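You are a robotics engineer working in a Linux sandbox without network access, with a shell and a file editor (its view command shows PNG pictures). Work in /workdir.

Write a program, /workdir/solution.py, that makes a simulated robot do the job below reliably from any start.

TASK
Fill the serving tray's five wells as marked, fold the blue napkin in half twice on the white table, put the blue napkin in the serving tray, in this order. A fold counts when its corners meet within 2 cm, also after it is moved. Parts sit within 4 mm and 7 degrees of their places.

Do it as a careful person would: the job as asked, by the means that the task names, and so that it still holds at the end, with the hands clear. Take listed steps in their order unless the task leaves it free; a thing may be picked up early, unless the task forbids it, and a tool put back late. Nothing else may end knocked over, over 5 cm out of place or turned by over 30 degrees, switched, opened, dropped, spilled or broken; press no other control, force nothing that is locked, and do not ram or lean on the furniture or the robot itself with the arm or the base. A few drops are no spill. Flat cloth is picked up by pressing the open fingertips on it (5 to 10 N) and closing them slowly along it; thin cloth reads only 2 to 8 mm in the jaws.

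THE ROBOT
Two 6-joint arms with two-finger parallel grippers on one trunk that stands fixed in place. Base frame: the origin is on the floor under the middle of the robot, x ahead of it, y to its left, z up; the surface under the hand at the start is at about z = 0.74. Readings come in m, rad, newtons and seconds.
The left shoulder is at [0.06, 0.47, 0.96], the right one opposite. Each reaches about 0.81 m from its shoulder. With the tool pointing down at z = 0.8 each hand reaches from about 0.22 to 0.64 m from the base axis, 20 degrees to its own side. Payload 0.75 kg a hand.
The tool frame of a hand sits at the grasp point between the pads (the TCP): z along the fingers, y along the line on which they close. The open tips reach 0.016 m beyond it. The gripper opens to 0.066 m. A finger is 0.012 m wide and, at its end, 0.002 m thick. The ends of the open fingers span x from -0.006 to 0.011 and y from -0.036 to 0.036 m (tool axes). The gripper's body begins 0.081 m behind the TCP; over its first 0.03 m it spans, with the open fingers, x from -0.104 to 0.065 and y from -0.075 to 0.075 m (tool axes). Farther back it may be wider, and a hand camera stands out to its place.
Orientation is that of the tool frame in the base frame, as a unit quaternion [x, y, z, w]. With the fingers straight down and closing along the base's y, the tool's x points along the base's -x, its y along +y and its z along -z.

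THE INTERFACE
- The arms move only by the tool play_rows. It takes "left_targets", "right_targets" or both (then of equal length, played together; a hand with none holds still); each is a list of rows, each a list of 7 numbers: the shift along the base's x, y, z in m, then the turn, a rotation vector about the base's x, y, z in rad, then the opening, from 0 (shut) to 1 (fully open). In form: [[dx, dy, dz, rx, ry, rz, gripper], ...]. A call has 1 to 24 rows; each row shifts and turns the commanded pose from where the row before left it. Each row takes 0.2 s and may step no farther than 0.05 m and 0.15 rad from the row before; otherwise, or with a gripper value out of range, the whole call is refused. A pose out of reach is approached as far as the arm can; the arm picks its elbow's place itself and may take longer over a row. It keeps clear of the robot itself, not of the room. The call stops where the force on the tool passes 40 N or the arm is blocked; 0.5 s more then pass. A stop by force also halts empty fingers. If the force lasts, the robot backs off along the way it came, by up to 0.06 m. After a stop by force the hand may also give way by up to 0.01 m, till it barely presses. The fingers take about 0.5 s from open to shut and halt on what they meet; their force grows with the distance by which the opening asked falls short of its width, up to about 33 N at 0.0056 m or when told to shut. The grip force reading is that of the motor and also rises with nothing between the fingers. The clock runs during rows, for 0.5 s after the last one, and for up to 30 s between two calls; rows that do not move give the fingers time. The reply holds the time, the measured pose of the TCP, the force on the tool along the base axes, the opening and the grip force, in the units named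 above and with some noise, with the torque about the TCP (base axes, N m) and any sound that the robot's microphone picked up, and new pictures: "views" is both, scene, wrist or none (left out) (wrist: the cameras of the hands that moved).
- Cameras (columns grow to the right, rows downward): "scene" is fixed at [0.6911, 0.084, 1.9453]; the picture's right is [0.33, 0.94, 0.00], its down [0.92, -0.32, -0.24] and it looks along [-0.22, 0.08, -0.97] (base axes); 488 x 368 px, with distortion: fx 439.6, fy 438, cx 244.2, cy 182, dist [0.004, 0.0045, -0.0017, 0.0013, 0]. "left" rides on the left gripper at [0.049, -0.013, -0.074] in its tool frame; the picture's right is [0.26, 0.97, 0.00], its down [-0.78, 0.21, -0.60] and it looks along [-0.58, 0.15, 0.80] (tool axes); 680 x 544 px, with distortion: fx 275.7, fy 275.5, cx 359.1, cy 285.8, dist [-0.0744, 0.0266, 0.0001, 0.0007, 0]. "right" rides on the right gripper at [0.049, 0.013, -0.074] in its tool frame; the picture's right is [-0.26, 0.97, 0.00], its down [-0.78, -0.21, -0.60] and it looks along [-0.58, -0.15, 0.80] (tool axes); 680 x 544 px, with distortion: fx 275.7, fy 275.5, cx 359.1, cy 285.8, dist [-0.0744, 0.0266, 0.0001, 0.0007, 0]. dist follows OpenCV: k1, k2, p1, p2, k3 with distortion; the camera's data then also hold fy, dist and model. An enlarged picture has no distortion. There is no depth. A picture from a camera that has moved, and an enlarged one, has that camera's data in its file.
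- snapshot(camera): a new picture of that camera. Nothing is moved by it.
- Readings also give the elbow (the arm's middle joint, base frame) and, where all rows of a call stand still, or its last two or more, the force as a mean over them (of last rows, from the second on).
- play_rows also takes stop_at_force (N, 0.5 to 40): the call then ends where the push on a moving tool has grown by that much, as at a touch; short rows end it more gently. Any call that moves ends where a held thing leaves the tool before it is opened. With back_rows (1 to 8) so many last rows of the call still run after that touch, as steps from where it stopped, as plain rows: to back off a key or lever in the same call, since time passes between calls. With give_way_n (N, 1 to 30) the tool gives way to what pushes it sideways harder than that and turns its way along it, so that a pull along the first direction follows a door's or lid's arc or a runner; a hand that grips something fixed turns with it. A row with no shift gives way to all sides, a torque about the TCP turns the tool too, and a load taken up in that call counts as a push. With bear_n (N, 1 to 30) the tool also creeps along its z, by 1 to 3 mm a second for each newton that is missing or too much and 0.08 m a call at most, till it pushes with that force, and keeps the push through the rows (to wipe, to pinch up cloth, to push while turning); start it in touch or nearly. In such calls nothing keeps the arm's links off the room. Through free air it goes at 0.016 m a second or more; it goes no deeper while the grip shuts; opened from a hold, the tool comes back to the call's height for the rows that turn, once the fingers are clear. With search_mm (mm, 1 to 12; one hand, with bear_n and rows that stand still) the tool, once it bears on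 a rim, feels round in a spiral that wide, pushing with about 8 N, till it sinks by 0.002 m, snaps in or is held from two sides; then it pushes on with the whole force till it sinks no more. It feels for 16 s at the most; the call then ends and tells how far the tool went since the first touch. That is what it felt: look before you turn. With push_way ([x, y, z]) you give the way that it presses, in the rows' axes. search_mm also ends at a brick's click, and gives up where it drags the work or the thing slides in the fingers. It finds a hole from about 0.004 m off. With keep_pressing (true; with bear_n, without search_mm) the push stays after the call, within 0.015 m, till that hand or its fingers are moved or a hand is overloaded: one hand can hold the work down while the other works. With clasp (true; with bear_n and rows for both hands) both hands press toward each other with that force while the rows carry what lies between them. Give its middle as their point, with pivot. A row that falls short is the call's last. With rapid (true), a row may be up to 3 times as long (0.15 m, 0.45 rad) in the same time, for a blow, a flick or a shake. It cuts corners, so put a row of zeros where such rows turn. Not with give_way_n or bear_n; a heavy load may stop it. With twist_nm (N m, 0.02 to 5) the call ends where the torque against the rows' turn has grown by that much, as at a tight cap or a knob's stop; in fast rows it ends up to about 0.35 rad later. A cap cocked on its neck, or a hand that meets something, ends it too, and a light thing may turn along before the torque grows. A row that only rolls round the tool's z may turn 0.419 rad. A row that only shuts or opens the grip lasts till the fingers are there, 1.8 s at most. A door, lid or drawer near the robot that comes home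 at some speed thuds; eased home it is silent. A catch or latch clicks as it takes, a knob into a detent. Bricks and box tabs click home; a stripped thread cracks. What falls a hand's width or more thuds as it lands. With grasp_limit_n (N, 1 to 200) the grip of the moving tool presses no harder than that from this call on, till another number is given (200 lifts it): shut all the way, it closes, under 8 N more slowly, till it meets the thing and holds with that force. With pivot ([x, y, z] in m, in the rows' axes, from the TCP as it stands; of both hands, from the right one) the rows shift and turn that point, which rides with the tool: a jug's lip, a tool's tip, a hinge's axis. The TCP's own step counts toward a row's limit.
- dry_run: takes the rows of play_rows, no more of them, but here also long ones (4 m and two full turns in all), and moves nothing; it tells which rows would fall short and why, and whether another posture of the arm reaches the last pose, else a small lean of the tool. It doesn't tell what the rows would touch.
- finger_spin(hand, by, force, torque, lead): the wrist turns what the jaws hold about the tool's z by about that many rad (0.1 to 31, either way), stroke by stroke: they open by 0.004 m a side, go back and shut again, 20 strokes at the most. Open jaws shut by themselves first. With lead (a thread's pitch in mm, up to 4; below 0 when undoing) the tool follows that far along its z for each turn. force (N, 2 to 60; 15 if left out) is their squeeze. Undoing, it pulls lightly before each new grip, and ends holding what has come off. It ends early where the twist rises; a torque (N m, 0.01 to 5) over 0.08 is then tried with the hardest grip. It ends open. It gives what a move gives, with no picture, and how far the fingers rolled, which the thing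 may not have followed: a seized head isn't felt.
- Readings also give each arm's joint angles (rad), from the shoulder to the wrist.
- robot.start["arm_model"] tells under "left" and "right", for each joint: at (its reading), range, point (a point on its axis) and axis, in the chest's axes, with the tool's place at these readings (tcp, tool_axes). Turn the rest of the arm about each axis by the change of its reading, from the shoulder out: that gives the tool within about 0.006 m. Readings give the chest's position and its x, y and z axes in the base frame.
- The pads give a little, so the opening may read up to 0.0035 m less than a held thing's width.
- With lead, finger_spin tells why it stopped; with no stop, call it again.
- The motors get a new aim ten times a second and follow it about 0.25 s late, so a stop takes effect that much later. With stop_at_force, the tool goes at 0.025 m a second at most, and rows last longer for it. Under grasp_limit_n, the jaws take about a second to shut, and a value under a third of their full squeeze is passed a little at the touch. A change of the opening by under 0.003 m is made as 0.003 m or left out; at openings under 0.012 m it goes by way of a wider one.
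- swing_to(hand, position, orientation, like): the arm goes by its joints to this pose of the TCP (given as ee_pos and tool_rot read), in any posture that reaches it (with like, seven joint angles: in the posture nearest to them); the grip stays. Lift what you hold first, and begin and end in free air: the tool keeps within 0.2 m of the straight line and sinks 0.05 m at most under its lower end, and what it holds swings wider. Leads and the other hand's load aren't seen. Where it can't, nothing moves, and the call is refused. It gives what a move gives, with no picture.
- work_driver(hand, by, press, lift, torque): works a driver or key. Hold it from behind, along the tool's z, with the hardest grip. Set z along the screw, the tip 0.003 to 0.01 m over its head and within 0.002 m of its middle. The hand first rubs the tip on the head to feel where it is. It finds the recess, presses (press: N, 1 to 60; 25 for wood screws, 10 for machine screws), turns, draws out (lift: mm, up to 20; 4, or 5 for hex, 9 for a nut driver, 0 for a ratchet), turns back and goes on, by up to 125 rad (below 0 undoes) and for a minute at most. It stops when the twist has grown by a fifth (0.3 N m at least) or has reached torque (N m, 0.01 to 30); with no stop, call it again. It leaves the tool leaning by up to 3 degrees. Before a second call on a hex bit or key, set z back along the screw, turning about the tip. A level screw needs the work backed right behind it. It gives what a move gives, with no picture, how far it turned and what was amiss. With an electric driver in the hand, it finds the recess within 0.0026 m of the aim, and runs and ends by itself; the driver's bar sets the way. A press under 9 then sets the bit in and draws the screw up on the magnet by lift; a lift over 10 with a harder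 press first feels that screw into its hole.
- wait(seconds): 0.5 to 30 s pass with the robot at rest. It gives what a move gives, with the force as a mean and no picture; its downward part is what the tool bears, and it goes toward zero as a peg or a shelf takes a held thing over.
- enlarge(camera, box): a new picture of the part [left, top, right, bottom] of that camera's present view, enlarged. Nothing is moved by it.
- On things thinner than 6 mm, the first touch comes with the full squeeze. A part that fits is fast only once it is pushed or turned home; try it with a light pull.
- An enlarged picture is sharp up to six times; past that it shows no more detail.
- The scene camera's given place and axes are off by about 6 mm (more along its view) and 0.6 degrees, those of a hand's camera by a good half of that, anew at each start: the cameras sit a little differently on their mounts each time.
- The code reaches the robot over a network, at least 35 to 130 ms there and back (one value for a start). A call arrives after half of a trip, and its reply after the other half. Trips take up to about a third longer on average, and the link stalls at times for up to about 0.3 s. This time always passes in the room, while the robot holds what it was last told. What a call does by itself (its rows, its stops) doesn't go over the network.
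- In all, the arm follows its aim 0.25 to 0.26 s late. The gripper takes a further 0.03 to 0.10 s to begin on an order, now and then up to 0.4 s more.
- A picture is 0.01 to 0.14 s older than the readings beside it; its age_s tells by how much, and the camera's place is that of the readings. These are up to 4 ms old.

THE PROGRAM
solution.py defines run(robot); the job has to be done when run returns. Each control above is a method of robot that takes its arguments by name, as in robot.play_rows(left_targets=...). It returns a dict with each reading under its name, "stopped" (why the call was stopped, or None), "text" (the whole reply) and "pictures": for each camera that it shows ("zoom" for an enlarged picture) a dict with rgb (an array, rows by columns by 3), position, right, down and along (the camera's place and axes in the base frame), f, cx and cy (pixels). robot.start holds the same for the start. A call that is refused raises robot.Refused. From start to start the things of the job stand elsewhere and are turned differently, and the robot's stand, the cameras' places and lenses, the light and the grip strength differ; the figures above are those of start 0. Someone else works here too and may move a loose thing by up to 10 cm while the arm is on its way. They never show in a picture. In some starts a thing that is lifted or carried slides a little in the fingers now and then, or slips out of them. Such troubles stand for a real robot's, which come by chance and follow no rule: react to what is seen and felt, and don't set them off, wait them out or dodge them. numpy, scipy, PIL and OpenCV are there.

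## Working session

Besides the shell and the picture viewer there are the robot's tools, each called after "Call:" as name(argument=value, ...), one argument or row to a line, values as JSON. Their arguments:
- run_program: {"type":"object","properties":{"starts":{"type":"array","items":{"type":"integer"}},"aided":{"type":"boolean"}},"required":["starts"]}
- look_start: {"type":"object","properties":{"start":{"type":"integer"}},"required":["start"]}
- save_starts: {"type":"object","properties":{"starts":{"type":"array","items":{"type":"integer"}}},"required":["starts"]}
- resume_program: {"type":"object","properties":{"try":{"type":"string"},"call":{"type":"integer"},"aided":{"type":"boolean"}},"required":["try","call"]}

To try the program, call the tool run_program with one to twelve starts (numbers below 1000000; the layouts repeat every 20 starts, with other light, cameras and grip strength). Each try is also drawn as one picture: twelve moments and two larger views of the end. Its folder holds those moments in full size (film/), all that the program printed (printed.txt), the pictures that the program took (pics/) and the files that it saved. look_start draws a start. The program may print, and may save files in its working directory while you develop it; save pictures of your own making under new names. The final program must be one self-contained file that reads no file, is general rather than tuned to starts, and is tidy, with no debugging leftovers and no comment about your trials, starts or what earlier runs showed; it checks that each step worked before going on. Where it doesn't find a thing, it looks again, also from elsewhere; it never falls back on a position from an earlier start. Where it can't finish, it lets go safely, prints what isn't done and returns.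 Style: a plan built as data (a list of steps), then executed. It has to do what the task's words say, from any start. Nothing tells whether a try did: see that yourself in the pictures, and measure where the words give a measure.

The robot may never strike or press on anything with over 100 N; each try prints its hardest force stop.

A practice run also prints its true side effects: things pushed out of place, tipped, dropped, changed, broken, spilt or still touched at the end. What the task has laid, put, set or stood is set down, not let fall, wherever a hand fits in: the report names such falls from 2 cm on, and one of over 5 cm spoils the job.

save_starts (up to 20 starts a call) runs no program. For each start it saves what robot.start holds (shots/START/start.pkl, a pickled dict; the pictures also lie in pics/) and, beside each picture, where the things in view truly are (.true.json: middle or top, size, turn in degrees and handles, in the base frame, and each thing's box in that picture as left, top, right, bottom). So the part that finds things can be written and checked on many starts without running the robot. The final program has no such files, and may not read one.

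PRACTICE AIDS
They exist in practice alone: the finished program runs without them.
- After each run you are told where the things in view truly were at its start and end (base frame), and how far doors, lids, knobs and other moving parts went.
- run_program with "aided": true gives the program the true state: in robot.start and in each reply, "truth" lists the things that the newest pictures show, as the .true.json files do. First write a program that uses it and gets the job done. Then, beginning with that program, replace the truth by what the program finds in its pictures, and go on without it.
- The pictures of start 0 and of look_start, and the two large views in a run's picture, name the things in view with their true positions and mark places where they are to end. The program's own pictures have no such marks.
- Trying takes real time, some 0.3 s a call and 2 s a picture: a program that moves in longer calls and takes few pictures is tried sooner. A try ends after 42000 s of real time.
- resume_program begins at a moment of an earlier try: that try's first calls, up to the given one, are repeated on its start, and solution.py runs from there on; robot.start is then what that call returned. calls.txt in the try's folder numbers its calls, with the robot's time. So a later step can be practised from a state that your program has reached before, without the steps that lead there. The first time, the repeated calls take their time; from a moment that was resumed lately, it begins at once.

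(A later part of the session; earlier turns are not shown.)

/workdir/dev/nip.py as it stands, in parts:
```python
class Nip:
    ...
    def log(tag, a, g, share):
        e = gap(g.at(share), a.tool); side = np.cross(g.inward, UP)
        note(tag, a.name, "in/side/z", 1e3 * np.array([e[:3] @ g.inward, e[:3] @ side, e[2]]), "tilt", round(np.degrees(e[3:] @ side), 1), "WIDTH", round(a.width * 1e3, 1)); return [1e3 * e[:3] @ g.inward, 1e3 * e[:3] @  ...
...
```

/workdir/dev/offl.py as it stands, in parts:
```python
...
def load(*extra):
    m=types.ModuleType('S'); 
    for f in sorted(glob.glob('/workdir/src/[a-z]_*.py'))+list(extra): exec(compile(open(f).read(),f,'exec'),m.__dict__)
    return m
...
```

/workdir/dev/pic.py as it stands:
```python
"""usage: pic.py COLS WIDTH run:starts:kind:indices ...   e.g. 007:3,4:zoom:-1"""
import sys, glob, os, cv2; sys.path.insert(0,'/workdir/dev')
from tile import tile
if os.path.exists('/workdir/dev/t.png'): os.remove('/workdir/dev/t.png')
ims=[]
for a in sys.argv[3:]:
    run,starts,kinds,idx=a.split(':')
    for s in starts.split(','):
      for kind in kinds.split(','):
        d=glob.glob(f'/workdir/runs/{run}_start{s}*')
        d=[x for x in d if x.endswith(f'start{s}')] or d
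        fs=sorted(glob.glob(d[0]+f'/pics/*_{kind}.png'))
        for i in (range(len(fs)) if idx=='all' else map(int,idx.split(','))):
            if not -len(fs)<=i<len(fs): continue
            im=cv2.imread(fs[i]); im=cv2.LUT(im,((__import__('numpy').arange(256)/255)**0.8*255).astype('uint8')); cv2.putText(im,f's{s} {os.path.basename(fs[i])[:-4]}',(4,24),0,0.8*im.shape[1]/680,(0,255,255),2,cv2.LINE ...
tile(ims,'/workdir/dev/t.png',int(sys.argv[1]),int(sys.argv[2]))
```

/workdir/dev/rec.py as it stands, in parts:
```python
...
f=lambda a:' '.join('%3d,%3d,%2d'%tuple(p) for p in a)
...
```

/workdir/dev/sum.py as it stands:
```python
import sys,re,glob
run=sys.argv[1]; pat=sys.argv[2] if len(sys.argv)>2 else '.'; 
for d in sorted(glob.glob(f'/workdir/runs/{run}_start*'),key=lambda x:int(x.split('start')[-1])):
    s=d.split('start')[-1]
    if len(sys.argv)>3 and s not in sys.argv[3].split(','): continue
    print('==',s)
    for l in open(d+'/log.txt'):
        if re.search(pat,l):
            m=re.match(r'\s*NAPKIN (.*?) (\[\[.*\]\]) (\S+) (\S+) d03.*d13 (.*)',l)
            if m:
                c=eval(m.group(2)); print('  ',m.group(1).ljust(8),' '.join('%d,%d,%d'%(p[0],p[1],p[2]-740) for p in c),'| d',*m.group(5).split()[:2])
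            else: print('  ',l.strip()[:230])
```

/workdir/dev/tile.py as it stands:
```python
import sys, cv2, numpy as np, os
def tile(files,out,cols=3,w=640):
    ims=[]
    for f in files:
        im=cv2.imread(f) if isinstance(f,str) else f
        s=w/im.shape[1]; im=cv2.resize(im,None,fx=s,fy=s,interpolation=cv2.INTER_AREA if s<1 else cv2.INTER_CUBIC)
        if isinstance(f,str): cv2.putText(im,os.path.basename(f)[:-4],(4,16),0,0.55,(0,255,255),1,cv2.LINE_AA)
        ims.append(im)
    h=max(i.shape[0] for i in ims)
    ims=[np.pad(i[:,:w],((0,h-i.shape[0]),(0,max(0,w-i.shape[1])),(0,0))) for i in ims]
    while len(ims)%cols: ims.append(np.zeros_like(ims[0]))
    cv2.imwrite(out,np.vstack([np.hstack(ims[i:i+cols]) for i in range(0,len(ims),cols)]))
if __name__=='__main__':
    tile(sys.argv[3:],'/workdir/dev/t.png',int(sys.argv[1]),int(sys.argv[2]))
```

View /workdir/dev/t.png

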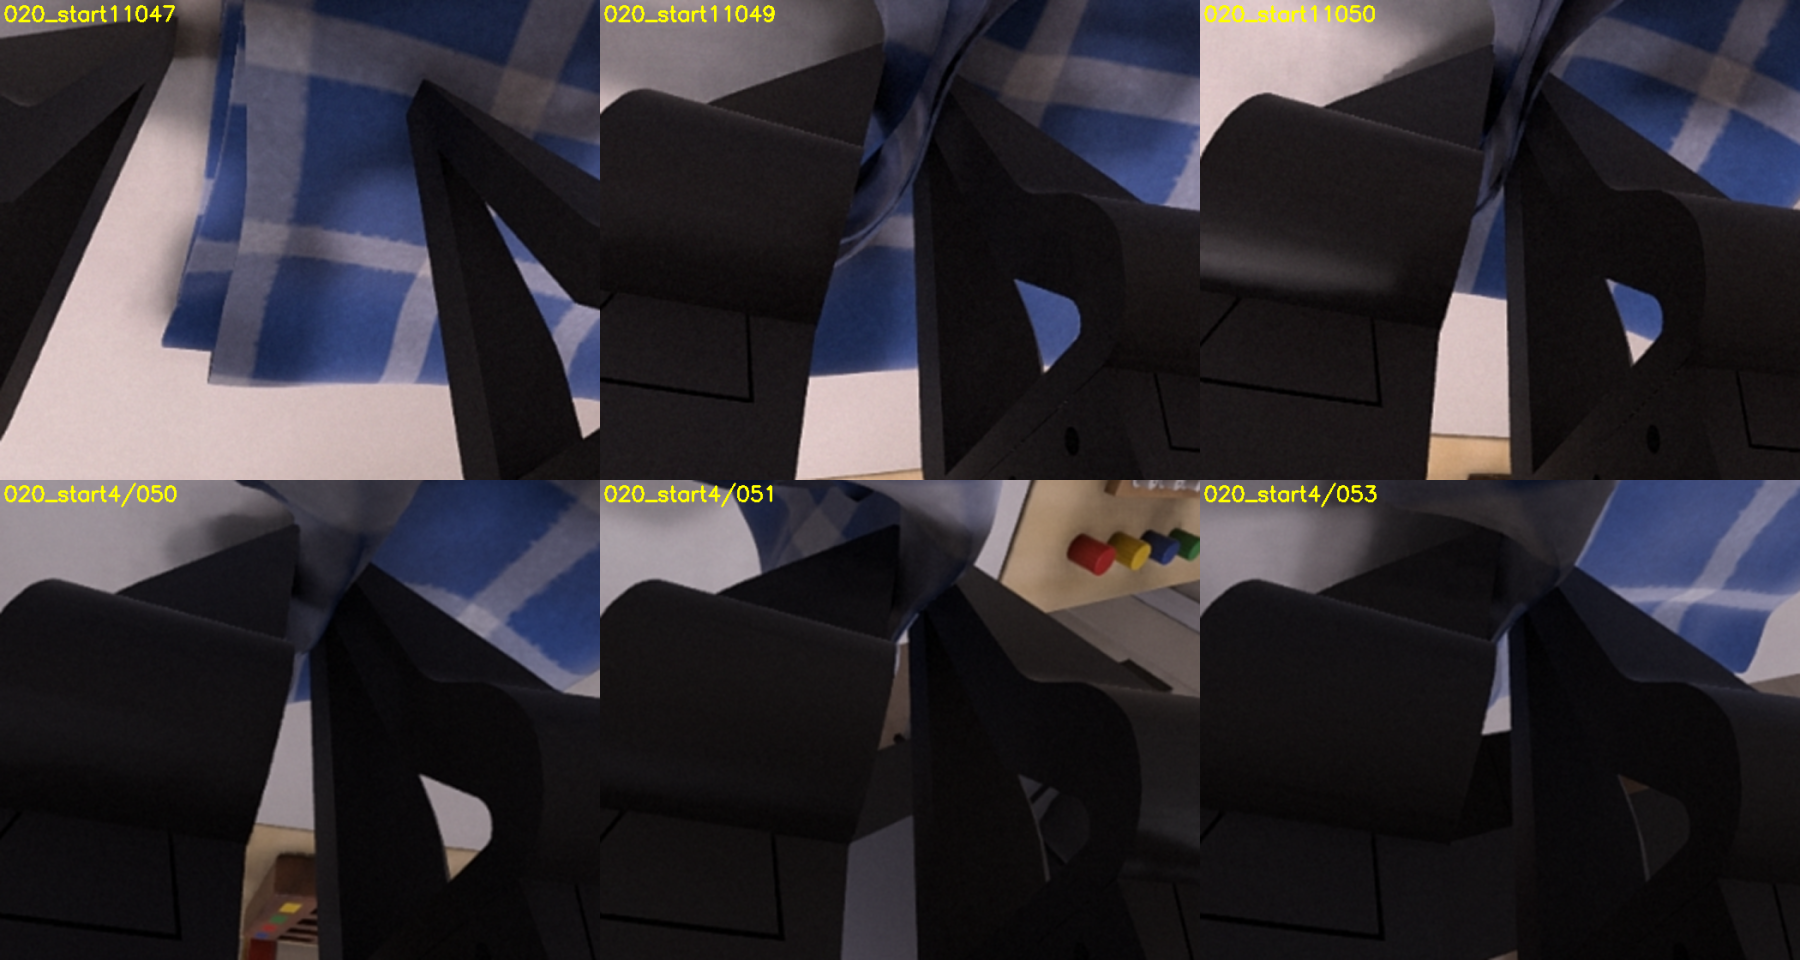

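```bash
cd /workdir && python3 dev/sum.py 018 'NAPKIN|off|arrived' 3,5,10 | grep -v -E 'start|fold1|hanging'; python3 dev/pic.py 5 380 018:3,5,10:right:-4,-3,-2,-1 018:3,5,10:zoom:-1
```

```text
== 3
   closed   332,168,1 333,-196,1 653,-202,1 653,162,1 | d 321 320
   laid     304,105,1 298,-258,1 304,-268,1 307,95,1 | d 10 12
   closed   316,98,0 290,-239,1 298,-251,1 313,95,0 | d 4 14
   lifted   314,91,0 290,-239,1 298,-251,1 311,87,0 | d 5 14
   closed   329,80,18 290,-237,1 298,-249,1 327,77,14 | d 5 14
   closed   329,80,19 291,-236,1 299,-248,1 327,77,16 | d 5 14
   lifted   330,80,19 292,-236,1 300,-248,1 327,77,16 | d 5 14
   drawn    332,82,29 292,-236,1 300,-248,1 329,79,26 | d 5 14
   over     332,10,56 265,-142,1 273,-153,1 326,10,56 | d 6 14
   off [-34.5 -73.1   0. ]
   low      298,-107,31 270,-165,1 281,-175,1 293,-108,29 | d 5 15
   opened   298,-108,31 271,-165,1 281,-175,1 293,-108,29 | d 5 14
   swept    298,-108,31 271,-165,1 281,-176,1 292,-108,29 | d 6 15
   helper gone 298,-108,31 271,-165,1 281,-176,1 293,-108,29 | d 5 15
   arrived right [ 1.9 13.4 10.4] [-1.6  0.4  0. ]
   laid     300,-119,22 271,-165,1 281,-176,1 296,-115,23 | d 6 15
   opened   294,-122,32 271,-165,1 281,-176,1 290,-113,18 | d 17 15
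   swept    272,-143,9 271,-165,1 281,-176,1 282,-120,12 | d 25 15
   fold2    272,-143,9 271,-165,1 281,-176,1 282,-120,12 | d 25 15
== 5
   closed   317,135,1 315,-229,1 637,-237,1 638,126,1 | d 321 322
   laid     297,81,1 289,-283,1 294,-293,1 297,70,1 | d 11 11
   closed   307,73,2 280,-258,1 291,-275,1 302,67,0 | d 8 20
   lifted   305,67,2 280,-258,1 291,-275,1 300,61,0 | d 8 20
   closed   329,49,17 279,-255,1 290,-272,1 324,43,14 | d 8 20
   closed   329,50,19 282,-254,1 293,-271,1 324,44,16 | d 8 20
   lifted   329,50,19 284,-255,1 295,-272,1 324,44,16 | d 8 20
   drawn    335,158,130 241,-124,0 251,-141,1 329,154,124 | d 9 20
   over     325,-6,65 241,-124,0 251,-142,1 331,-12,68 | d 9 21
   off [-49.8 -32.5   0. ]
   low      272,-83,34 240,-148,0 252,-164,1 278,-89,36 | d 9 20
   opened   272,-83,34 240,-148,0 252,-164,1 278,-89,36 | d 9 20
   helper gone 272,-83,34 240,-148,0 252,-164,1 278,-89,36 | d 9 20
   arrived right [0.  0.1 1.5] [ 0.1  0.5 -0.1]
   laid     271,-102,15 241,-151,0 253,-167,1 277,-109,15 | d 9 20
   opened   259,-109,8 241,-151,0 253,-167,1 271,-109,6 | d 12 20
   swept    259,-110,5 241,-151,0 253,-167,1 271,-109,5 | d 12 20
   fold2    259,-109,6 241,-151,0 253,-167,1 271,-109,6 | d 12 20
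== 10
   closed   357,130,1 329,-232,1 650,-263,1 677,99,1 | d 321 322
   laid     305,113,1 305,-251,1 313,-262,1 311,102,1 | d 13 14
   closed   317,98,4 301,-237,1 311,-249,1 314,95,0 | d 6 16
   lifted   315,90,7 301,-237,1 311,-249,1 311,86,3 | d 7 16
   closed   330,89,14 310,-225,1 320,-237,1 329,85,8 | d 7 16
   lifted   331,89,14 315,-225,1 326,-237,1 330,85,8 | d 7 16
   drawn    335,195,138 268,-54,2 277,-71,1 333,195,131 | d 7 19
   over     328,27,61 269,-43,2 277,-60,1 326,23,54 | d 8 19
   off [-34.3  11.7   0. ]
   low      293,-7,30 265,-60,2 274,-77,1 290,-11,23 | d 9 19
   opened   293,-7,30 265,-60,2 274,-77,1 290,-11,24 | d 8 19
   helper gone 293,-7,31 264,-61,2 274,-77,1 290,-11,24 | d 9 19
   arrived right [0.  0.7 1.4] [ 0.2 -0.4  0.3]
   laid     297,-29,21 269,-71,2 279,-87,1 295,-31,13 | d 8 19
   opened   285,-29,37 269,-71,2 279,-87,1 286,-25,18 | d 19 19
   swept    275,-70,12 268,-71,2 279,-87,1 285,-34,12 | d 37 19
   fold2    275,-70,12 268,-71,2 279,-87,1 285,-34,12 | d 37 19
```

View /workdir/dev/t.png

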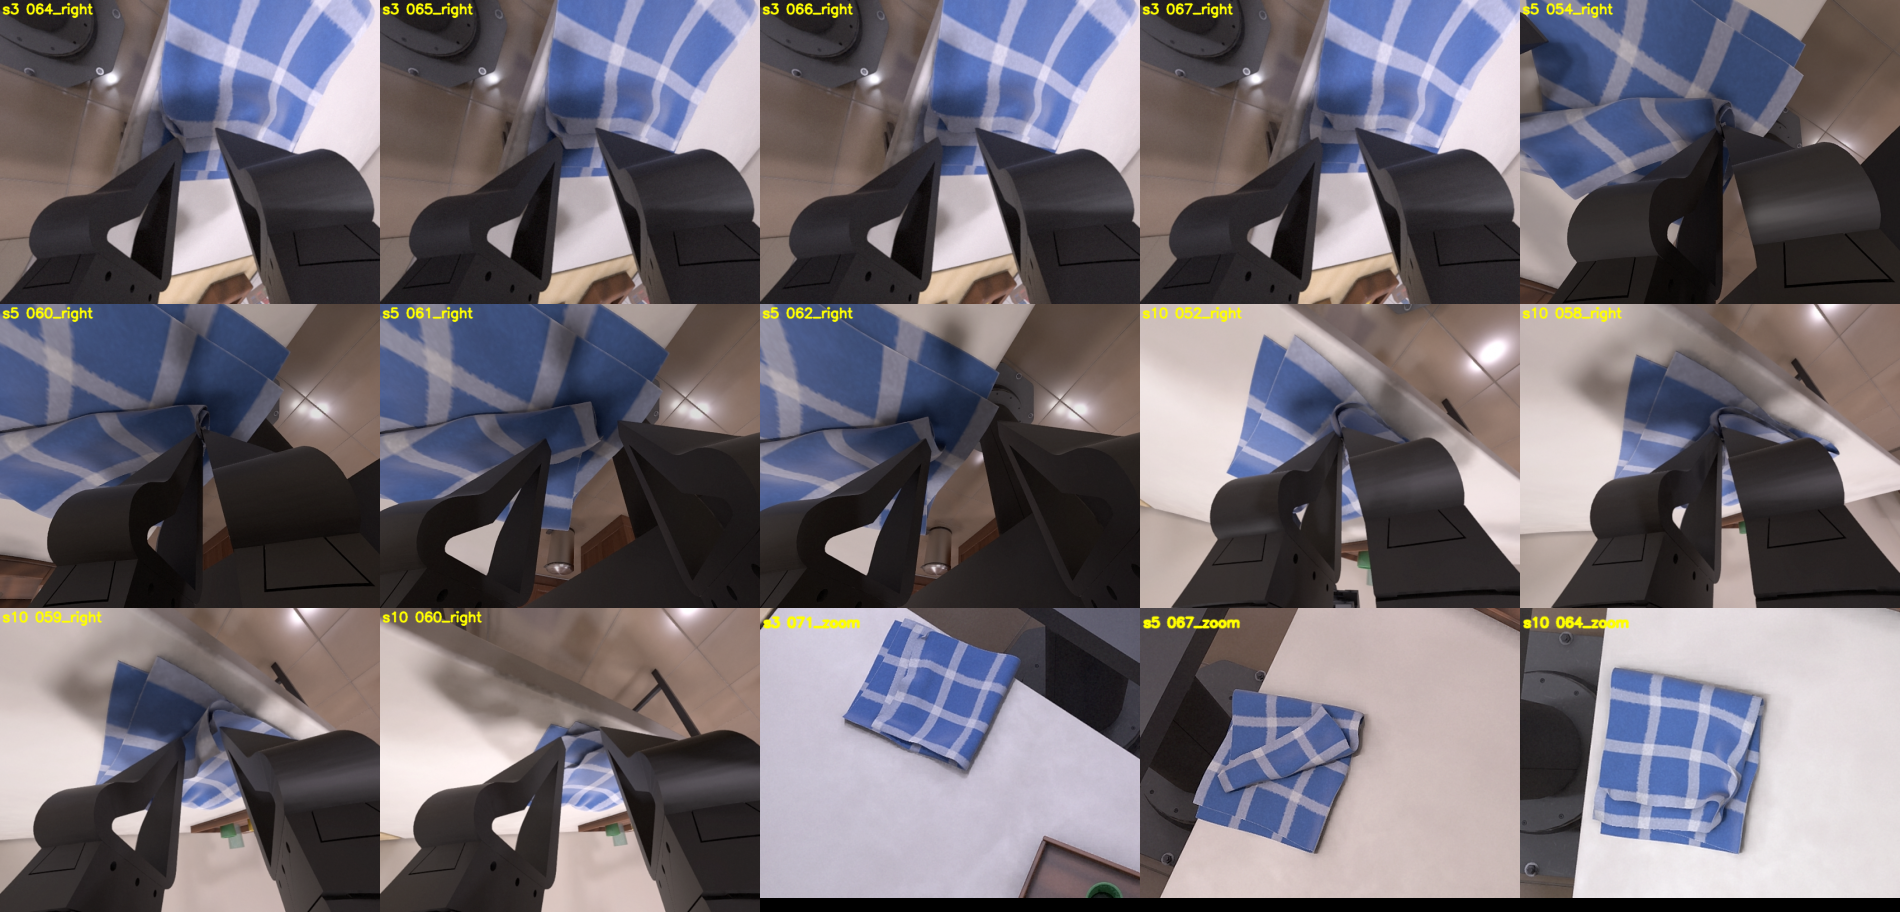

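```bash
cd /workdir && cat dev/rec.py; python3 - <<'E'
import json,glob,numpy as np
np.set_printoptions(precision=0,suppress=True,linewidth=200)
recs=[json.loads(l.split('REC',1)[1]) for f in glob.glob('runs/019_start*/log.txt') for l in open(f) if 'REC {' in l]
print(len(recs))
for r in sorted(recs,key=lambda r:(r['kind'],r['inset'],r['cycle'])):
    if r['cycle']>1: continue
    A=np.array(r['axes']); b=np.array(r['before']); f=lambda k:((np.array(r[k])-b)@A.T*1e3).ravel()
    print(r['kind'],r['inset'],r['cycle'],'s',r['start'],r['arm'][0],'sw',r['sweep'],'F',r['force'],'TB',(b[0]-b[1])@A.T[:,:2]*1e3,'closed',f('closed_c'),'lift-tip',((np.array(r['lifted'])-r['tip'])[:,2]*1e3),'after',f('after'))
t=json.load(open(glob.glob('shots/0/pics/*scene.true.json')[0]))
for x in (t if isinstance(t,list) else t.get('things',t.values())):
    if 'own_corners' in x:
        c=np.array(x['own_corners'])*1e3; print(np.linalg.norm(c[:,None]-c,axis=2).round(1).tolist())
E
```

```text
import sys,glob,json,numpy as np
np.set_printoptions(precision=0,suppress=True,linewidth=220)
run=sys.argv[1]; R=[]
for d in sorted(glob.glob(f'/workdir/runs/{run}_start*'),key=lambda x:int(x.split('start')[-1])):
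    for l in open(d+'/log.txt'):
        if l.startswith('REC'): R.append(json.loads(l[4:]))
def loc(r,k,o=None):
    o=np.array(r['before'])[0]*[1,1,0]+[0,0,.74] if o is None else o
    return (1e3*(np.array(r[k])-o)@np.array(r['axes']).T).round().astype(int)
f=lambda a:' '.join('%3d,%3d,%2d'%tuple(p) for p in a)
for kind in (0,1,2):
  for arm in ('left','right'):
    print('--- kind',('along','across','diag')[kind],arm,'  [B | T] relative to B before; lifted relative to tip')
    for r in R:
        if r['kind']!=kind or r['arm']!=arm or r['cycle']>int(sys.argv[2]): continue
        print('s%2d c%d F%d sh%.1f th%.1f h%2d in%d sw%.1f'%(r['start'],r['cycle'],r['force'],1e3*r['shut'],1e3*r['thick'],1e3*r['height'],1e3*r['inset'],r['sweep']),'| T0',f(loc(r,'before')[1:]),'| lift',f(loc(r,'lifted',np.array(r['tip']))),'w%.1f'%(1e3*r['width']),'| after',f(loc(r,'after')),'| e %.0f %.0f'%(r['pressed'][0],r['closed'][0]))
144
0 0.03 0 s 9 l sw 0.7 F 9 TB [11. -6.] closed [-20.   2.  -1. -13.   4.   4.] lift-tip [5. 6.] after [-4. -4.  9. -3. -6.  6.]
0 0.03 0 s 0 l sw 0.7 F 5 TB [ 8. -1.] closed [-18.  -1.  -1. -18.   1.   0.] lift-tip [-39. -38.] after [-14.   1.   0. -14.   3.  -1.]
0 0.03 0 s 0 r sw 1.05 F 5 TB [-9. -1.] closed [-28.   5.  -1. -30.   1.   0.] lift-tip [-26.  -5.] after [ 1.  4.  0. -7. -1.  1.]
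0 0.03 0 s 7 r sw 0.7 F 9 TB [-10.  -2.] closed [-18.   5.   0. -18.   1.   5.] lift-tip [-31. -27.] after [ -8.  -2.   0. -10.  -6.   4.]
0 0.03 0 s 3 l sw 0.7 F 9 TB [ 8. -2.] closed [-36.  -4.  10. -25.  -6.  21.] lift-tip [ 7. 23.] after [-5. -8.  7. -2. -5. 20.]
0 0.03 1 s 5 r sw 1.05 F 5 TB [-2.  6.] closed [-25.  -4.   5. -29.   6.  -9.] lift-tip [24. 14.] after [ -1.  -1.  -8.  -0.  -1. -11.]
0 0.03 1 s 7 r sw 1.05 F 5 TB [-8.  2.] closed [-19.   1.   0. -35.  -5.  18.] lift-tip [-35.  20.] after [-10.   6.   0.  -4.  -6.   6.]
0 0.03 1 s 3 l sw 0.7 F 5 TB [ 5. -5.] closed [-23.   7.  -2. -22.   8.   7.] lift-tip [ 4. 28.] after [-3.  4.  2.  3.  5. -6.]
0 0.042 0 s 5 r sw 0.7 F 9 TB [-9. -3.] closed [-29.  -3.   9. -31.   0.   3.] lift-tip [6. 2.] after [39.  5. 20. 32. -4. 25.]
0 0.042 0 s 9 r sw 1.05 F 9 TB [-11.   2.] closed [-37.   1.   6. -47.   1.   7.] lift-tip [ 9. 11.] after [ -7.   7.   2. -16.   6.   1.]
0 0.042 0 s 15 l sw 0.7 F 9 TB [ 8. -1.] closed [-36.   1.  -1. -28.  -6.  26.] lift-tip [ 2. 26.] after [-33.  -2.   0. -22.  -7.   0.]
0 0.042 1 s 9 l sw 1.05 F 5 TB [10. -4.] closed [-42.   2.   5. -33.  10.  23.] lift-tip [16. 32.] after [-4.  8. -9. -4. 18. -2.]
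0 0.042 1 s 9 r sw 1.05 F 5 TB [-2.  3.] closed [-34.   4.  -2. -38.   6.  11.] lift-tip [-2. 10.] after [-2.  7. -2.  4.  4. -1.]
0 0.042 1 s 0 l sw 1.05 F 9 TB [ 8. -3.] closed [-41.  -6.  13. -31. -10.  26.] lift-tip [10. 23.] after [-12.   9.  13. -10.   4.   9.]
0 0.042 1 s 0 r sw 1.05 F 9 TB [-1.  4.] closed [-24.  -0.   1. -30.   4.   9.] lift-tip [-1.  7.] after [-4.  0.  0.  1. -1. -1.]
0 0.042 1 s 15 l sw 1.05 F 5 TB [-3.  5.] closed [-36.  -1.   0. -39.  -1.   8.] lift-tip [ 1. 10.] after [-15.  -0.   0. -11.  -0.   4.]
1 0.03 0 s 1 r sw 0.7 F 9 TB [-10.  -3.] closed [ -3. -17.  -1.  -4. -15.   1.] lift-tip [-26. -26.] after [-10. -36.   0. -11. -39.   0.]
1 0.03 0 s 10 l sw 1.05 F 5 TB [12. -7.] closed [ -5. -24.  -1.  -7. -28.   2.] lift-tip [-37.  -7.] after [ -9.  -4.   0. -16. -19.   4.]
1 0.03 0 s 3 r sw 0.7 F 9 TB [-9. -1.] closed [-4. -9.  2. -9. -4.  7.] lift-tip [-16.  -7.] after [ -9.  -1.   0. -18.   5.   6.]
1 0.03 1 s 1 r sw 0.7 F 5 TB [-9.  0.] closed [ -7. -18.  10. -14. -20.  20.] lift-tip [ 7. 17.] after [  4. -18.  11.  -3. -16.  19.]
1 0.03 1 s 7 l sw 1.05 F 5 TB [12.  9.] closed [ -2. -24.   2.  -5. -18.   8.] lift-tip [ 0. 14.] after [ -1. -13.   4.   0.   0.  -7.]
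1 0.03 1 s 3 r sw 0.7 F 5 TB [-0. -7.] closed [ -7. -14.   5.  -3. -19.  21.] lift-tip [ 6. 28.] after [ -2. -20.   4.  -2. -15.   6.]
1 0.042 0 s 8 r sw 1.05 F 5 TB [-12.   2.] closed [ -5. -33.   1.  -6. -26.   5.] lift-tip [-4.  1.] after [  1. -32.   0.   1. -31.   0.]
1 0.042 0 s 1 l sw 0.7 F 9 TB [ 8. -2.] closed [ -9. -20.   2. -15. -22.   9.] lift-tip [2. 8.] after [ -9. -13.   0.  -4. -17.   7.]
1 0.042 0 s 7 l sw 1.05 F 9 TB [ 9. -2.] closed [ -7. -21.   0.  -9. -29.  11.] lift-tip [-1. 10.] after [  2. -18.   1.  -1. -29.   8.]
1 0.042 0 s 10 r sw 1.05 F 5 TB [-11.   0.] closed [-11. -33.   8.  -9. -27.   3.] lift-tip [2. 2.] after [ -9. -23.  12.  -4. -12.  14.]
1 0.042 0 s 4 l sw 1.05 F 5 TB [10. -2.] closed [-20. -29.  11. -28. -31.  15.] lift-tip [13. 13.] after [ -9. -18.  16. -15. -10.   8.]
1 0.042 1 s 8 r sw 1.05 F 9 TB [-12.   1.] closed [-10. -40.   5. -11. -31.   9.] lift-tip [3. 8.] after [-10. -33.   0.  -1. -18.   0.]
1 0.042 1 s 1 l sw 0.7 F 5 TB [3. 2.] closed [-14. -33.  18.  -4. -27.   1.] lift-tip [13.  6.] after [ -7. -27.  18.  -5. -12.  -5.]
1 0.042 1 s 10 l sw 1.05 F 9 TB [19.  8.] closed [-12. -41.  14.  -9. -35.   9.] lift-tip [11. 10.] after [  1. -24.   6.   2. -19.  -1.]
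1 0.042 1 s 10 r sw 1.05 F 9 TB [-16. -11.] closed [ -5. -30.  -4.  -9. -33.  -3.] lift-tip [1. 9.] after [-10. -30. -12. -14. -17. -14.]
1 0.042 1 s 4 l sw 1.05 F 9 TB [ 16. -10.] closed [-19. -36.   6.  -6. -43.   5.] lift-tip [22. 13.] after [ -6.  -0. -16.   2.  -2.  -3.]
2 0.03 0 s 2 l sw 1.05 F 5 TB [12. -0.] closed [-41. -23.  11. -31. -21.  11.] lift-tip [ 8. 11.] after [-11. -10.   0. -10.  -7.   0.]
2 0.03 0 s 2 r sw 1.05 F 5 TB [-11.  -2.] closed [-31. -20.   3. -32. -28.  21.] lift-tip [ 0. 19.] after [-18. -14.   0.  -7. -11.   0.]
2 0.03 0 s 15 r sw 1.05 F 9 TB [-9.  0.] closed [-30. -15.   6. -34. -20.   3.] lift-tip [3. 1.] after [ 11.  10.  20. -23.   6.   4.]
2 0.03 0 s 4 r sw 1.05 F 5 TB [-10.  -1.] closed [-21. -16.   8. -28. -20.   5.] lift-tip [-32.   5.] after [ -9.   1.   1. -12.  -1.   0.]
2 0.03 0 s 11 l sw 1.05 F 9 TB [ 9. -2.] closed [-35. -18.  16. -28. -17.  11.] lift-tip [15. 11.] after [-8. -0.  0. -8. -0. -1.]
2 0.03 0 s 11 r sw 0.7 F 9 TB [-9. -1.] closed [-17. -10.   1. -22. -16.   1.] lift-tip [6. 2.] after [-15.  -4.  15. -13.  -7.  11.]
2 0.03 1 s 5 l sw 0.7 F 5 TB [20. -4.] closed [-42. -17.  13. -27. -14.  25.] lift-tip [14. 21.] after [-10.   6.   6.  -3.   3.   0.]
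2 0.03 1 s 2 l sw 1.05 F 9 TB [11. -3.] closed [-29. -21.   2. -24. -16.  12.] lift-tip [-1.  9.] after [ 2.  3.  0.  1.  7. -1.]
2 0.03 1 s 2 r sw 1.05 F 9 TB [-22.  -5.] closed [-25. -10.   1. -38. -26.   1.] lift-tip [-2. -1.] after [-10.  -0.   0. -16. -10.   0.]
2 0.03 1 s 8 l sw 1.05 F 9 TB [ 8. -2.] closed [-29. -30.  15. -31. -23.   2.] lift-tip [13.  0.] after [-13. -10.  14.  -5.  -3.   4.]
2 0.03 1 s 15 r sw 1.05 F 5 TB [25.  4.] closed [-34. -27.   4. -15. -22.   9.] lift-tip [22. 11.] after [-9. -1. -5.  7.  2.  7.]
2 0.03 1 s 4 r sw 1.05 F 9 TB [-7.  1.] closed [-21. -14.  12. -24. -15.  19.] lift-tip [10. 20.] after [-2. -9. -1.  1. -5.  1.]
2 0.03 1 s 11 l sw 1.05 F 5 TB [ 9. -2.] closed [-28. -24.   0. -24. -20.   6.] lift-tip [0. 6.] after [-5.  2.  1. -9. -3.  1.]
2 0.042 0 s 5 l sw 1.05 F 9 TB [ 9. -3.] closed [-39. -17.  19. -36. -15.   7.] lift-tip [19.  5.] after [-59.   3.   5. -70.   4.  -1.]
2 0.042 0 s 8 l sw 0.7 F 5 TB [11. -1.] closed [-32. -29.  23. -30. -24.  10.] lift-tip [23. 10.] after [-18. -16.   0. -15. -15.  -1.]
2 0.042 1 s 11 r sw 1.05 F 5 TB [-11.   2.] closed [-35. -23.   9. -39. -25.  24.] lift-tip [26. 36.] after [-1. -3. -7. -0. -7. -8.]
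[[0.0, 363.0, 517.0, 361.1], [363.0, 0.0, 361.1, 507.7], [517.0, 361.1, 0.0, 364.0], [361.1, 507.7, 364.0, 0.0]]
```

```bash
cd /workdir && cat src/c_cloth_see.py dev/offl.py dev/util.py src/z_dev.py; python3 dev/sum.py 020 'SPREAD fold2|PAIRS fold1|middle off|closed (l|r).*WIDTH' | grep -v 'in/side' | cut -c1-200
```

```text
# ---------------------------------------------------------------- seeing the napkin

CLOTH_Z = TABLE_Z + 0.0015
CHECK_LOOK = (0.85, 0.52, 0.17, 0.25)
CHECK_PITCH, STRIPE, CHECKS = 0.0603, 0.0133, 6
HALF_SIDE = CHECKS * CHECK_PITCH / 2
WORK_AREA = ((0.16, -0.42), (0.86, 0.62))


class Map:
    """A picture redrawn as seen from straight above, on a level plane; rows run along x and columns along y."""

    def __init__(self, view, low, high, height, cell=0.001):
        self.low, self.cell, self.height = np.array(low[:2], float), cell, height
        axes = [np.arange(a, b, cell) for a, b in zip(low[:2], high[:2])]
        self.points = grid(*axes, [height]).reshape(len(axes[0]), len(axes[1]), 3)
        pixels = view.project(self.points)
        self.seen = view.sees(pixels, 0)
        self.rgb = view.colour(pixels, 0.5) * self.seen[..., None]
        bright = self.rgb[self.seen] if self.seen.any() else np.ones((1, 3))
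        self.white = np.median(bright[bright.min(1) >= np.percentile(bright.min(1), 85)], 0)
        self.shade = self.rgb / np.maximum(self.white, 1)

    def place(self, columns_rows):
        cells = np.asarray(columns_rows, float).reshape(-1, 2)[:, ::-1]
        return np.c_[self.low + cells * self.cell, np.full(len(cells), self.height)]

    def cells(self, points):
        return ((np.asarray(points)[..., :2] - self.low) / self.cell)[..., ::-1]

    def blueness(self):
        red, _, blue = np.moveaxis(self.shade, -1, 0)
        return (blue - red) / (blue + red + 0.1)


def check_edges(plan):
    """The outlines of the napkin's dark squares."""
    dark = plan.blueness() > 0.27
    red = cv2.GaussianBlur(plan.shade[..., 0], (0, 0), 0.8)
    slope = np.stack(np.gradient(cv2.GaussianBlur(red, (0, 0), 1.2))[::-1], -1)
    edges = Edges()
    for outline in cv2.findContours(dark.astype(np.uint8), cv2.RETR_LIST, cv2.CHAIN_APPROX_NONE)[0]:
        if cv2.contourArea(outline) * plan.cell ** 2 < 4e-4:
            continue
        cells = outline[::8, 0].astype(np.float32)
        outward = unit(sample(slope, cells))
        offsets = np.arange(-4, 4.1, 0.25)
        rise = np.maximum(np.gradient(sample(red, cells[:, None] + outward[:, None] * offsets[:, None]), axis=1), 0)
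        weights = np.maximum(rise - 0.5 * rise.max(1, keepdims=True), 0) + 1e-9
        cells = cells + outward * ((weights * offsets).sum(1) / weights.sum(1))[:, None]
        across = np.c_[outward[:, ::-1], np.zeros(len(cells))]
        edges += Edges(plan.place(cells), np.cross(UP, across), [CHECK_LOOK] * len(cells))[rise.sum(1) > 0.2]
    return edges


def flat(point, yaw):
    """A frame on the table."""
    return pose([point[0], point[1], TABLE_Z], turn(UP * yaw))


def rigid_fit(points, places):
    """The level shift and turn that take the points closest to the places."""
    a, b = points - points.mean(0), places - places.mean(0)
    rotation = turn(UP * np.arctan2(np.cross(a, b)[:, 2].sum(), (a * b)[:, :2].sum()))
    return pose(places.mean(0) - rotation @ points.mean(0), rotation)


class Cloth:
    """What a picture shows of the napkin: its outline, the middles of its whole dark squares, and their edges."""

    def __init__(self, view, height=CLOTH_Z, area=WORK_AREA):
        self.plan = plan = Map(view, *area, height)
        self.blue = blue = cv2.GaussianBlur(plan.blueness(), (0, 0), 1.0) * (plan.shade[..., 2] > 0.3)
        cloth = cv2.morphologyEx((blue > 0.045).astype(np.uint8), cv2.MORPH_CLOSE, np.ones((5, 5)))
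        labels, count = ndimage.label(cv2.morphologyEx(cloth, cv2.MORPH_OPEN, np.ones((3, 3))))
        darks = ndimage.sum(blue > 0.27, labels, np.arange(count + 1))
        if darks[1:].max(initial=0) * plan.cell ** 2 < 0.003:
            raise Trouble("the napkin is not in sight")
        mask = ndimage.binary_fill_holes(labels == 1 + darks[1:].argmax())
        self.outline = plan.place(cv2.findContours(mask.astype(np.uint8), cv2.RETR_EXTERNAL, cv2.CHAIN_APPROX_NONE)[0][0])
        self.share = mask.sum() * plan.cell ** 2 / (2 * HALF_SIDE) ** 2
        self.edges = check_edges(plan)
        red = cv2.GaussianBlur(plan.shade[..., 0], (0, 0), 0.8)
        dark = mask & (red < (np.median(red[mask & (blue > 0.27)]) + np.median(red[mask & (blue < 0.2)])) / 2)
        dark = cv2.morphologyEx(dark.astype(np.uint8), cv2.MORPH_OPEN, np.ones((7, 7)))
        _, _, stats, middles = cv2.connectedComponentsWithStats(dark)
        sizes = stats[:, cv2.CC_STAT_AREA] * (plan.cell / (CHECK_PITCH - STRIPE)) ** 2
        self.squares = plan.place(middles[(sizes > 0.8) & (sizes < 1.25)])

    def box(self):
        """The frame of the smallest rectangle round the outline, turned by 45 degrees at most, and its sides."""
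        corners = cv2.boxPoints(cv2.minAreaRect(self.outline[:, :2].astype(np.float32)))
        frame = flat(corners.mean(0), wrap(4 * heading(corners[1] - corners[0])) / 4)
        return frame, np.ptp(apply(inverse(frame), self.outline), axis=0)[:2]

    def blueness_at(self, points):
        return sample(self.blue, self.plan.cells(points))


class Weave:
    """The napkin's own shape, taken while it lies open: where its threads run, in a frame at its middle."""

    def __init__(self, cloth):
        frame, _ = cloth.box()
        if len(cloth.squares) < 30:
            raise Trouble("the napkin is not seen lying open")
        local = apply(inverse(frame), cloth.squares)[:, :2]
        index = np.round((local - (local.min(0) + local.max(0)) / 2) / CHECK_PITCH - 0.5) + 0.5
        self.threads = np.c_[index * CHECK_PITCH, np.zeros(len(index))]
        for axis, way in enumerate(np.eye(3)[:2]):
            beyond = [cloth.squares[index[:, axis] * side > 2] + side * CHECK_PITCH / 2 * frame[:3, axis] for side in (-1, 1)]
            low, high = (np.median(cloth.blueness_at(points)) for points in beyond)
            self.threads += np.sign(low - high) * STRIPE / 2 * way
        self.frame = rigid_fit(self.threads, cloth.squares)
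        self.squares = apply(inverse(self.frame), cloth.squares)
        nearness = self.nearness(self.threads)
        self.weights = np.linalg.solve(nearness + 0.01 * np.eye(len(nearness)), self.squares - self.threads)

    def nearness(self, threads):
        distances = np.linalg.norm(np.reshape(threads, (-1, 1, 3)) - self.threads, axis=2)
        return np.exp(-0.5 * (distances / 0.08) ** 2)

    def at(self, along, across):
        """Where the point that far from the middle, counted along the threads, lies in the napkin's frame."""
        threads = np.stack(np.broadcast_arrays(along, across, 0.0), -1)
        return threads + (self.nearness(threads) @ self.weights).reshape(threads.shape)

    def top_layer(self, cloth, guess, uppermost):
        """The napkin's frame as it lies for the part that is uppermost (a test on thread places), from a guess."""
        own = self.squares[uppermost(self.threads)]
        for reach in (0.029, 0.015, 0.006):
            distances = np.linalg.norm(apply(guess, own)[:, None] - cloth.squares, axis=2)
            matched = distances.min(1, initial=1) < reach
            if matched.sum() < max(2, len(own) / 2):
                raise Trouble("the napkin's top layer does not lie flat")
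            guess = rigid_fit(own[matched], cloth.squares[distances.argmin(1)[matched]])
        return guess
"""offline harness: loads src + extras, builds arms from a saved start"""
import sys, glob, types, pickle
sys.path.insert(0,'/workdir/dev')
def load(*extra):
    m=types.ModuleType('S'); 
    for f in sorted(glob.glob('/workdir/src/[a-z]_*.py'))+list(extra): exec(compile(open(f).read(),f,'exec'),m.__dict__)
    return m
def start(s): return pickle.load(open(f'/workdir/shots/{s}/start.pkl','rb'))
import json, pickle, numpy as np, cv2
np.set_printoptions(precision=4,suppress=True,linewidth=200)
def loadpic(path):
    path=path[:-4] if path.endswith('.png') else path
    p=json.load(open(path+'.json'))
    for k in ('position','right','down','along','dist'):
        if k in p: p[k]=np.array(p[k],float)
    p['rgb']=cv2.imread(path+'.png')[:,:,::-1].copy()
    return p
def start(s): return pickle.load(open(f'/workdir/shots/{s}/start.pkl','rb'))
def truth(s):
    T={}
    for t in json.load(open(f'/workdir/shots/{s}/pics/000_scene.true.json'))['things']: T.setdefault(t['name'],t)
    return T
def proj(p,X):
    X=np.asarray(X,float); d=X-p['position']
    z=d@p['along']; x=d@p['right']/z; y=d@p['down']/z
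    if 'dist' in p:
        k1,k2,p1,p2,k3=p['dist']; r=x*x+y*y; g=1+r*(k1+r*(k2+r*k3))
        x,y=x*g+2*p1*x*y+p2*(r+2*x*x), y*g+p1*(r+2*y*y)+2*p2*x*y
    return np.stack([p['f']*x+p['cx'],p.get('fy',p['f'])*y+p['cy']],-1)
def ortho(p,c,yaw,z,xr,yr,res):
    a=np.radians(yaw); u=np.arange(xr[0],xr[1],res); v=np.arange(yr[1],yr[0],-res)
    U,V=np.meshgrid(u,v)
    X=np.stack([c[0]+U*np.cos(a)-V*np.sin(a),c[1]+U*np.sin(a)+V*np.cos(a),U*0+z],-1)
    m=proj(p,X).astype(np.float32)
    return cv2.remap(p['rgb'],m[...,0],m[...,1],cv2.INTER_CUBIC)
def scatter(x,y,c=None,title='',w=320,h=300):
    im=np.full((h,w,3),255,np.uint8);x=np.array(x);y=np.array(y)
    fx=lambda v:int(30+(v-x.min())/(np.ptp(x)+1e-12)*(w-40));fy=lambda v:int(h-25-(v-y.min())/(np.ptp(y)+1e-12)*(h-50))
    cv2.line(im,(fx(0),0),(fx(0),h),(200,200,200));cv2.line(im,(0,fy(0)),(w,fy(0)),(200,200,200))
    pal=[(255,0,0),(0,0,255),(0,160,0),(200,0,200),(0,160,200),(100,100,100),(0,0,0)]
    for i in range(len(x)): cv2.circle(im,(fx(x[i]),fy(y[i])),2,pal[int(c[i])%7] if c is not None else pal[0],-1)
    cv2.putText(im,f'{title} y[{y.min():.3g},{y.max():.3g}]',(2,12),0,0.42,(0,0,0));cv2.putText(im,f'x[{x.min():.3g},{x.max():.3g}]',(2,h-5),0,0.42,(0,0,0))
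    return im


# ---- development aids
import time, os, pickle
np.set_printoptions(precision=1, suppress=True, linewidth=200)
T0 = time.time()
CALLS = [0]
TRUTH = {}
LOG = open("log.txt", "w") if "runs" in os.getcwd() else None
def say(*a): print(*a, file=LOG, flush=True)
def note(*a): say("   ", *a)
def trace(body, reply, plans):
    odd = [l for l in reply["text"].split("\n") if not l.startswith(("left_", "right_", "chest", "t:")) and "joints allow" not in l]
    o = f'[{CALLS[0]}] t={reply["t"]:.1f} ({time.time()-T0:.0f})'
    for arm in plans: o += f' | {arm.name[0]} {1e3*arm.tool[:3,3]} F{arm.force} T{100*arm.torque} w{1e3*arm.width:.1f}'
    say(o, *odd, reply["stopped"] or "")
class Spy:
    def __init__(s, robot):
        s._r = robot; s.start = robot.start; s.Refused = robot.Refused; s.log = [("start", {}, robot.start)]; s._see(robot.start)
    def _see(s, r):
        seen = set()
        for t in r.get("truth") or []:
            if t["name"] not in seen: TRUTH[t["name"]] = t; seen.add(t["name"])
    def __getattr__(s, name):
        def call(**k):
            r = getattr(s._r, name)(**k); CALLS[0] += 1; s._see(r); s.log.append((name, k, r)); return r
        return call
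def nap(tag=""):
    t = TRUTH.get("blue napkin")
    if t is None: return
    c = np.array(t["own_corners"]); d = lambda i, j: round(1e3 * np.linalg.norm(c[i] - c[j]))
    say("    NAPKIN", tag, (1e3 * c).round().astype(int).tolist(), t["top_z"], t["lies_open"], "d03 d12 d01 d23 d02 d13", d(0, 3), d(1, 2), d(0, 1), d(2, 3), d(0, 2), d(1, 3)); return c
def start_number():
    import re
    return int(re.search(r"start(\d+)", os.getcwd()).group(1))
== 0
   closed left [ 1.3 -2.8  1.1] [-0.2 -0.1 -0.1] WIDTH 1.9
   closed right [1.1 1.3 1.5] [-0.2 -0.3 -0. ] WIDTH 1.9
   PAIRS fold1 left T-B [9.8 5.9] right T-B [10.8  6.2]
   corners seen [371.4 122.9] [ 268.1 -240. ] truth [ 373.2  121.4  272.5 -229.5  275.5 -241.6  376.2  110.3] middle off 0.0
   closed left [-0.6 -2.5  2.4] [ 0.  -0.5 -0.2] WIDTH 8.7
   closed right [-0.2  2.2  1.4] [ 0.3 -0.2 -0.2] WIDTH 2.3
   SPREAD fold2 201 [[-6, 65, 1], [-38, 86, 2], [8, -110, 1], [36, -40, 1]]
== 1
   closed left [ 2.1 -3.   2.5] [-0.  -0.1  0.2] WIDTH 1.8
   closed right [1.1 2.5 1.3] [ 0.2 -0.2 -0. ] WIDTH 1.8
   PAIRS fold1 left T-B [-6.  11.8] right T-B [ -3.7 -24.5]
   corners seen [387.8 126.1] [ 267.8 -221.6] truth [ 387.1  121.7  292.9 -229.9  271.  -218.4  400.2  123.4] middle off -0.4
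   closed left [ 2.5 -5.   2.7] [-0.6 -0.5 -0.3] WIDTH 3.2
   closed right [0.8 2.9 1. ] [ 0.4 -0.6 -0.3] WIDTH 3.6
   SPREAD fold2 39 [[7, 13, 2], [-15, -19, 1], [4, -2, 1], [5, 8, 1]]
== 2
   closed left [ 0.7 -1.4  1.7] [ 0.1 -0.1  0.2] WIDTH 1.8
   closed right [1.1 2.9 1.6] [-0.1 -0.4 -0.1] WIDTH 1.8
   PAIRS fold1 left T-B [12.4  7.9] right T-B [10.5  7.3]
   corners seen [385.  123.2] [ 278.4 -239.3] truth [ 387.   122.5  283.1 -229.8  287.2 -242.   391.1  108.3] middle off 0.6
   closed left [ 2.4 -4.3  3.9] [-0.7 -0.8  0.1] WIDTH 7.0
   closed right [-0.7  2.1  1.3] [ 0.2  0.1 -0.1] WIDTH 2.8
   SPREAD fold2 155 [[-3, 59, 1], [-27, 66, 1], [-3, -88, 1], [33, -37, 12]]
== 3
   closed left [ 0.7 -3.1  0.2] [-0.5 -0.4  0.3] WIDTH 1.6
   closed right [ 4.1  1.2 -0.1] [ 0.2 -0.5 -0.1] WIDTH 1.8
   PAIRS fold1 left T-B [9.8 2. ] right T-B [9.6 6.1]
   corners seen [385.9 123.8] [ 273.3 -233.5] truth [ 388.5  122.7  278.  -223.5  281.  -234.5  387.5  112.7] middle off -0.5
   closed left [ 2.5 -4.5  2.3] [-0.9 -1.  -0.2] WIDTH 6.7
   closed right [-0.9  1.9  0.6] [-0.2  0.   0.1] WIDTH 3.5
   SPREAD fold2 171 [[-13, 68, 6], [-31, 82, 1], [-6, -87, 1], [50, -63, 1]]
== 4
   closed left [ 1.  -1.   0.9] [ 0.2 -0.2 -0. ] WIDTH 2.2
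   closed right [0.9 0.2 1.1] [-0.5 -0.2 -0.3] WIDTH 1.7
   PAIRS fold1 left T-B [12.4  4.8] right T-B [11.8  2.6]
   corners seen [386.6 131. ] [ 302.8 -236.3] truth [ 389.2  130.6  308.  -227.3  307.9 -239.4  391.1  117.5] middle off 1.0
   closed left [ 2.2 -3.5  2.1] [-0.6 -0.4 -0.1] WIDTH 3.9
   closed right [0.3 1.9 0.5] [-0.1 -0.9 -0.2] WIDTH 3.4
   SPREAD fold2 31 [[17, -1, 1], [-12, 9, 1], [-9, -2, 1], [3, -6, 2]]
== 5
   closed left [ 1.  -0.6  1.1] [ 0.1 -0.2  0.2] WIDTH 1.9
   closed right [1.5 1.1 1. ] [-0.4 -0.1 -0. ] WIDTH 1.9
   PAIRS fold1 left T-B [-6.3 13.9] right T-B [ -5.8 -22.7]
   corners seen [385.7 145. ] [ 275.3 -207.4] truth [ 384.3  140.2  298.6 -214.8  278.6 -202.5  399.4  142. ] middle off -0.4
   closed left [ 1.2 -3.3  3. ] [-0.4 -0.4 -0.3] WIDTH 2.7
   closed right [0.7 1.  0.5] [-0.3 -0.4 -0.2] WIDTH 8.4
   SPREAD fold2 26 [[5, 4, 2], [-13, -13, 0], [-1, 7, 1], [8, 2, 1]]
== 7
   closed left [ 1.3 -2.2  1.1] [-0.3 -0.5  0.2] WIDTH 1.6
   closed right [2.2 2.8 1.2] [-0.  -0.4 -0.1] WIDTH 1.6
   PAIRS fold1 left T-B [10.6  9.6] right T-B [ 9.5 11.5]
   corners seen [372.3  54.4] [ 351.6 -319.1] truth [ 373.1   54.8  353.3 -309.4  364.3 -319.5  382.1   43.7] middle off -0.1
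== 8
   closed left [-0.7 -0.8  0.3] [ 0.  -0.2  0.1] WIDTH 1.9
   closed right [2.7 0.5 0.4] [-0.3 -0.2 -0. ] WIDTH 1.9
   PAIRS fold1 left T-B [ 7.2 12.1] right T-B [-5.7 30.5]
   corners seen [374.9 128. ] [ 285.7 -221.7] truth [ 374.7  126.5  289.9 -223.3  320.9 -225.4  384.7  116.5] middle off 1.4
== 9
   closed left [ 1.2 -3.2  1. ] [-0.1 -0.3  0. ] WIDTH 3.7
   closed right [0.4 1.9 0.2] [-0.2  0.1  0.2] WIDTH 4.7
   PAIRS fold1 left T-B [-0.3  1. ] right T-B [ -4.3 -20.1]
   corners seen [382.6 135.8] [ 274.4 -210.6] truth [ 389.4  133.5  295.5 -216.   277.6 -205.9  390.4  133.5] middle off -1.7
   closed left [ 2.  -3.5  0.7] [-0.6 -0.4 -0.2] WIDTH 10.5
   closed right [ 0.4  1.7 -0.3] [ 0.1 -0.6  0.2] WIDTH 2.5
   SPREAD fold2 41 [[-2, 6, 2], [6, -26, 1], [5, 8, 1], [-9, 13, 2]]
== 10
   closed left [ 0.9 -2.4  2.9] [-0.2 -0.6  0. ] WIDTH 4.1
   closed right [2.3 2.4 2.3] [-0.1 -0.4  0. ] WIDTH 2.0
   PAIRS fold1 left T-B [11.5  3.7] right T-B [10.3  7.6]
   corners seen [370.8 113.6] [ 255.4 -245. ] truth [ 372.8  113.7  260.7 -235.5  264.7 -247.6  372.8  101.6] middle off -0.2
   closed left [ 0.7 -6.1  3.4] [-1.  -1.  -0.6] WIDTH 9.2
   closed right [3.  1.1 1.7] [ 0.4 -0.7 -0.5] WIDTH 6.1
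   SPREAD fold2 192 [[12, 88, 1], [-37, 69, 3], [-51, -93, 0], [75, -64, 1]]
== 11
   closed left [ 0.9 -1.8 -1. ] [ 0.1 -0.1 -0.1] WIDTH 1.8
   closed right [-0.1  0.8 -1.8] [ 0.2 -0.   0.4] WIDTH 2.0
   PAIRS fold1 left T-B [10.2  4. ] right T-B [9.9 4.9]
   corners seen [381.6 151.8] [ 279.9 -202.5] truth [ 383.8  150.6  284.4 -194.5  286.4 -205.3  384.8  139.7] middle off 0.8
   closed left [ 1.9 -3.9 -0.9] [-1.1 -0.6 -0.1] WIDTH 11.0
   closed right [-0.5  2.7 -2.9] [ 0.2 -0.7  0.5] WIDTH 4.6
   SPREAD fold2 34 [[12, 2, 1], [-22, 3, 1], [10, -3, 1], [1, -2, 2]]
== 15
   closed left [ 2.2 -2.5  1.1] [-0.3 -0.2 -0.2] WIDTH 1.8
   closed right [-0.6  3.5  0.9] [ 0.2 -0.3  0.4] WIDTH 1.8
   PAIRS fold1 left T-B [-3.6  8.3] right T-B [ -3.  -27.1]
   corners seen [393.1 124.4] [ 279.5 -224. ] truth [ 392.3  119.1  310.5 -233.8  285.7 -222.5  401.3  120. ] middle off 0.8
   closed left [-1.3 -3.3  1.9] [-0.7 -0.8 -0.4] WIDTH 2.1
   closed right [1.6 4.1 1.1] [ 0.9 -0.9 -0.3] WIDTH 8.1
   SPREAD fold2 41 [[10, 5, 2], [-8, -24, 0], [-1, 2, 1], [0, 16, 1]]
```

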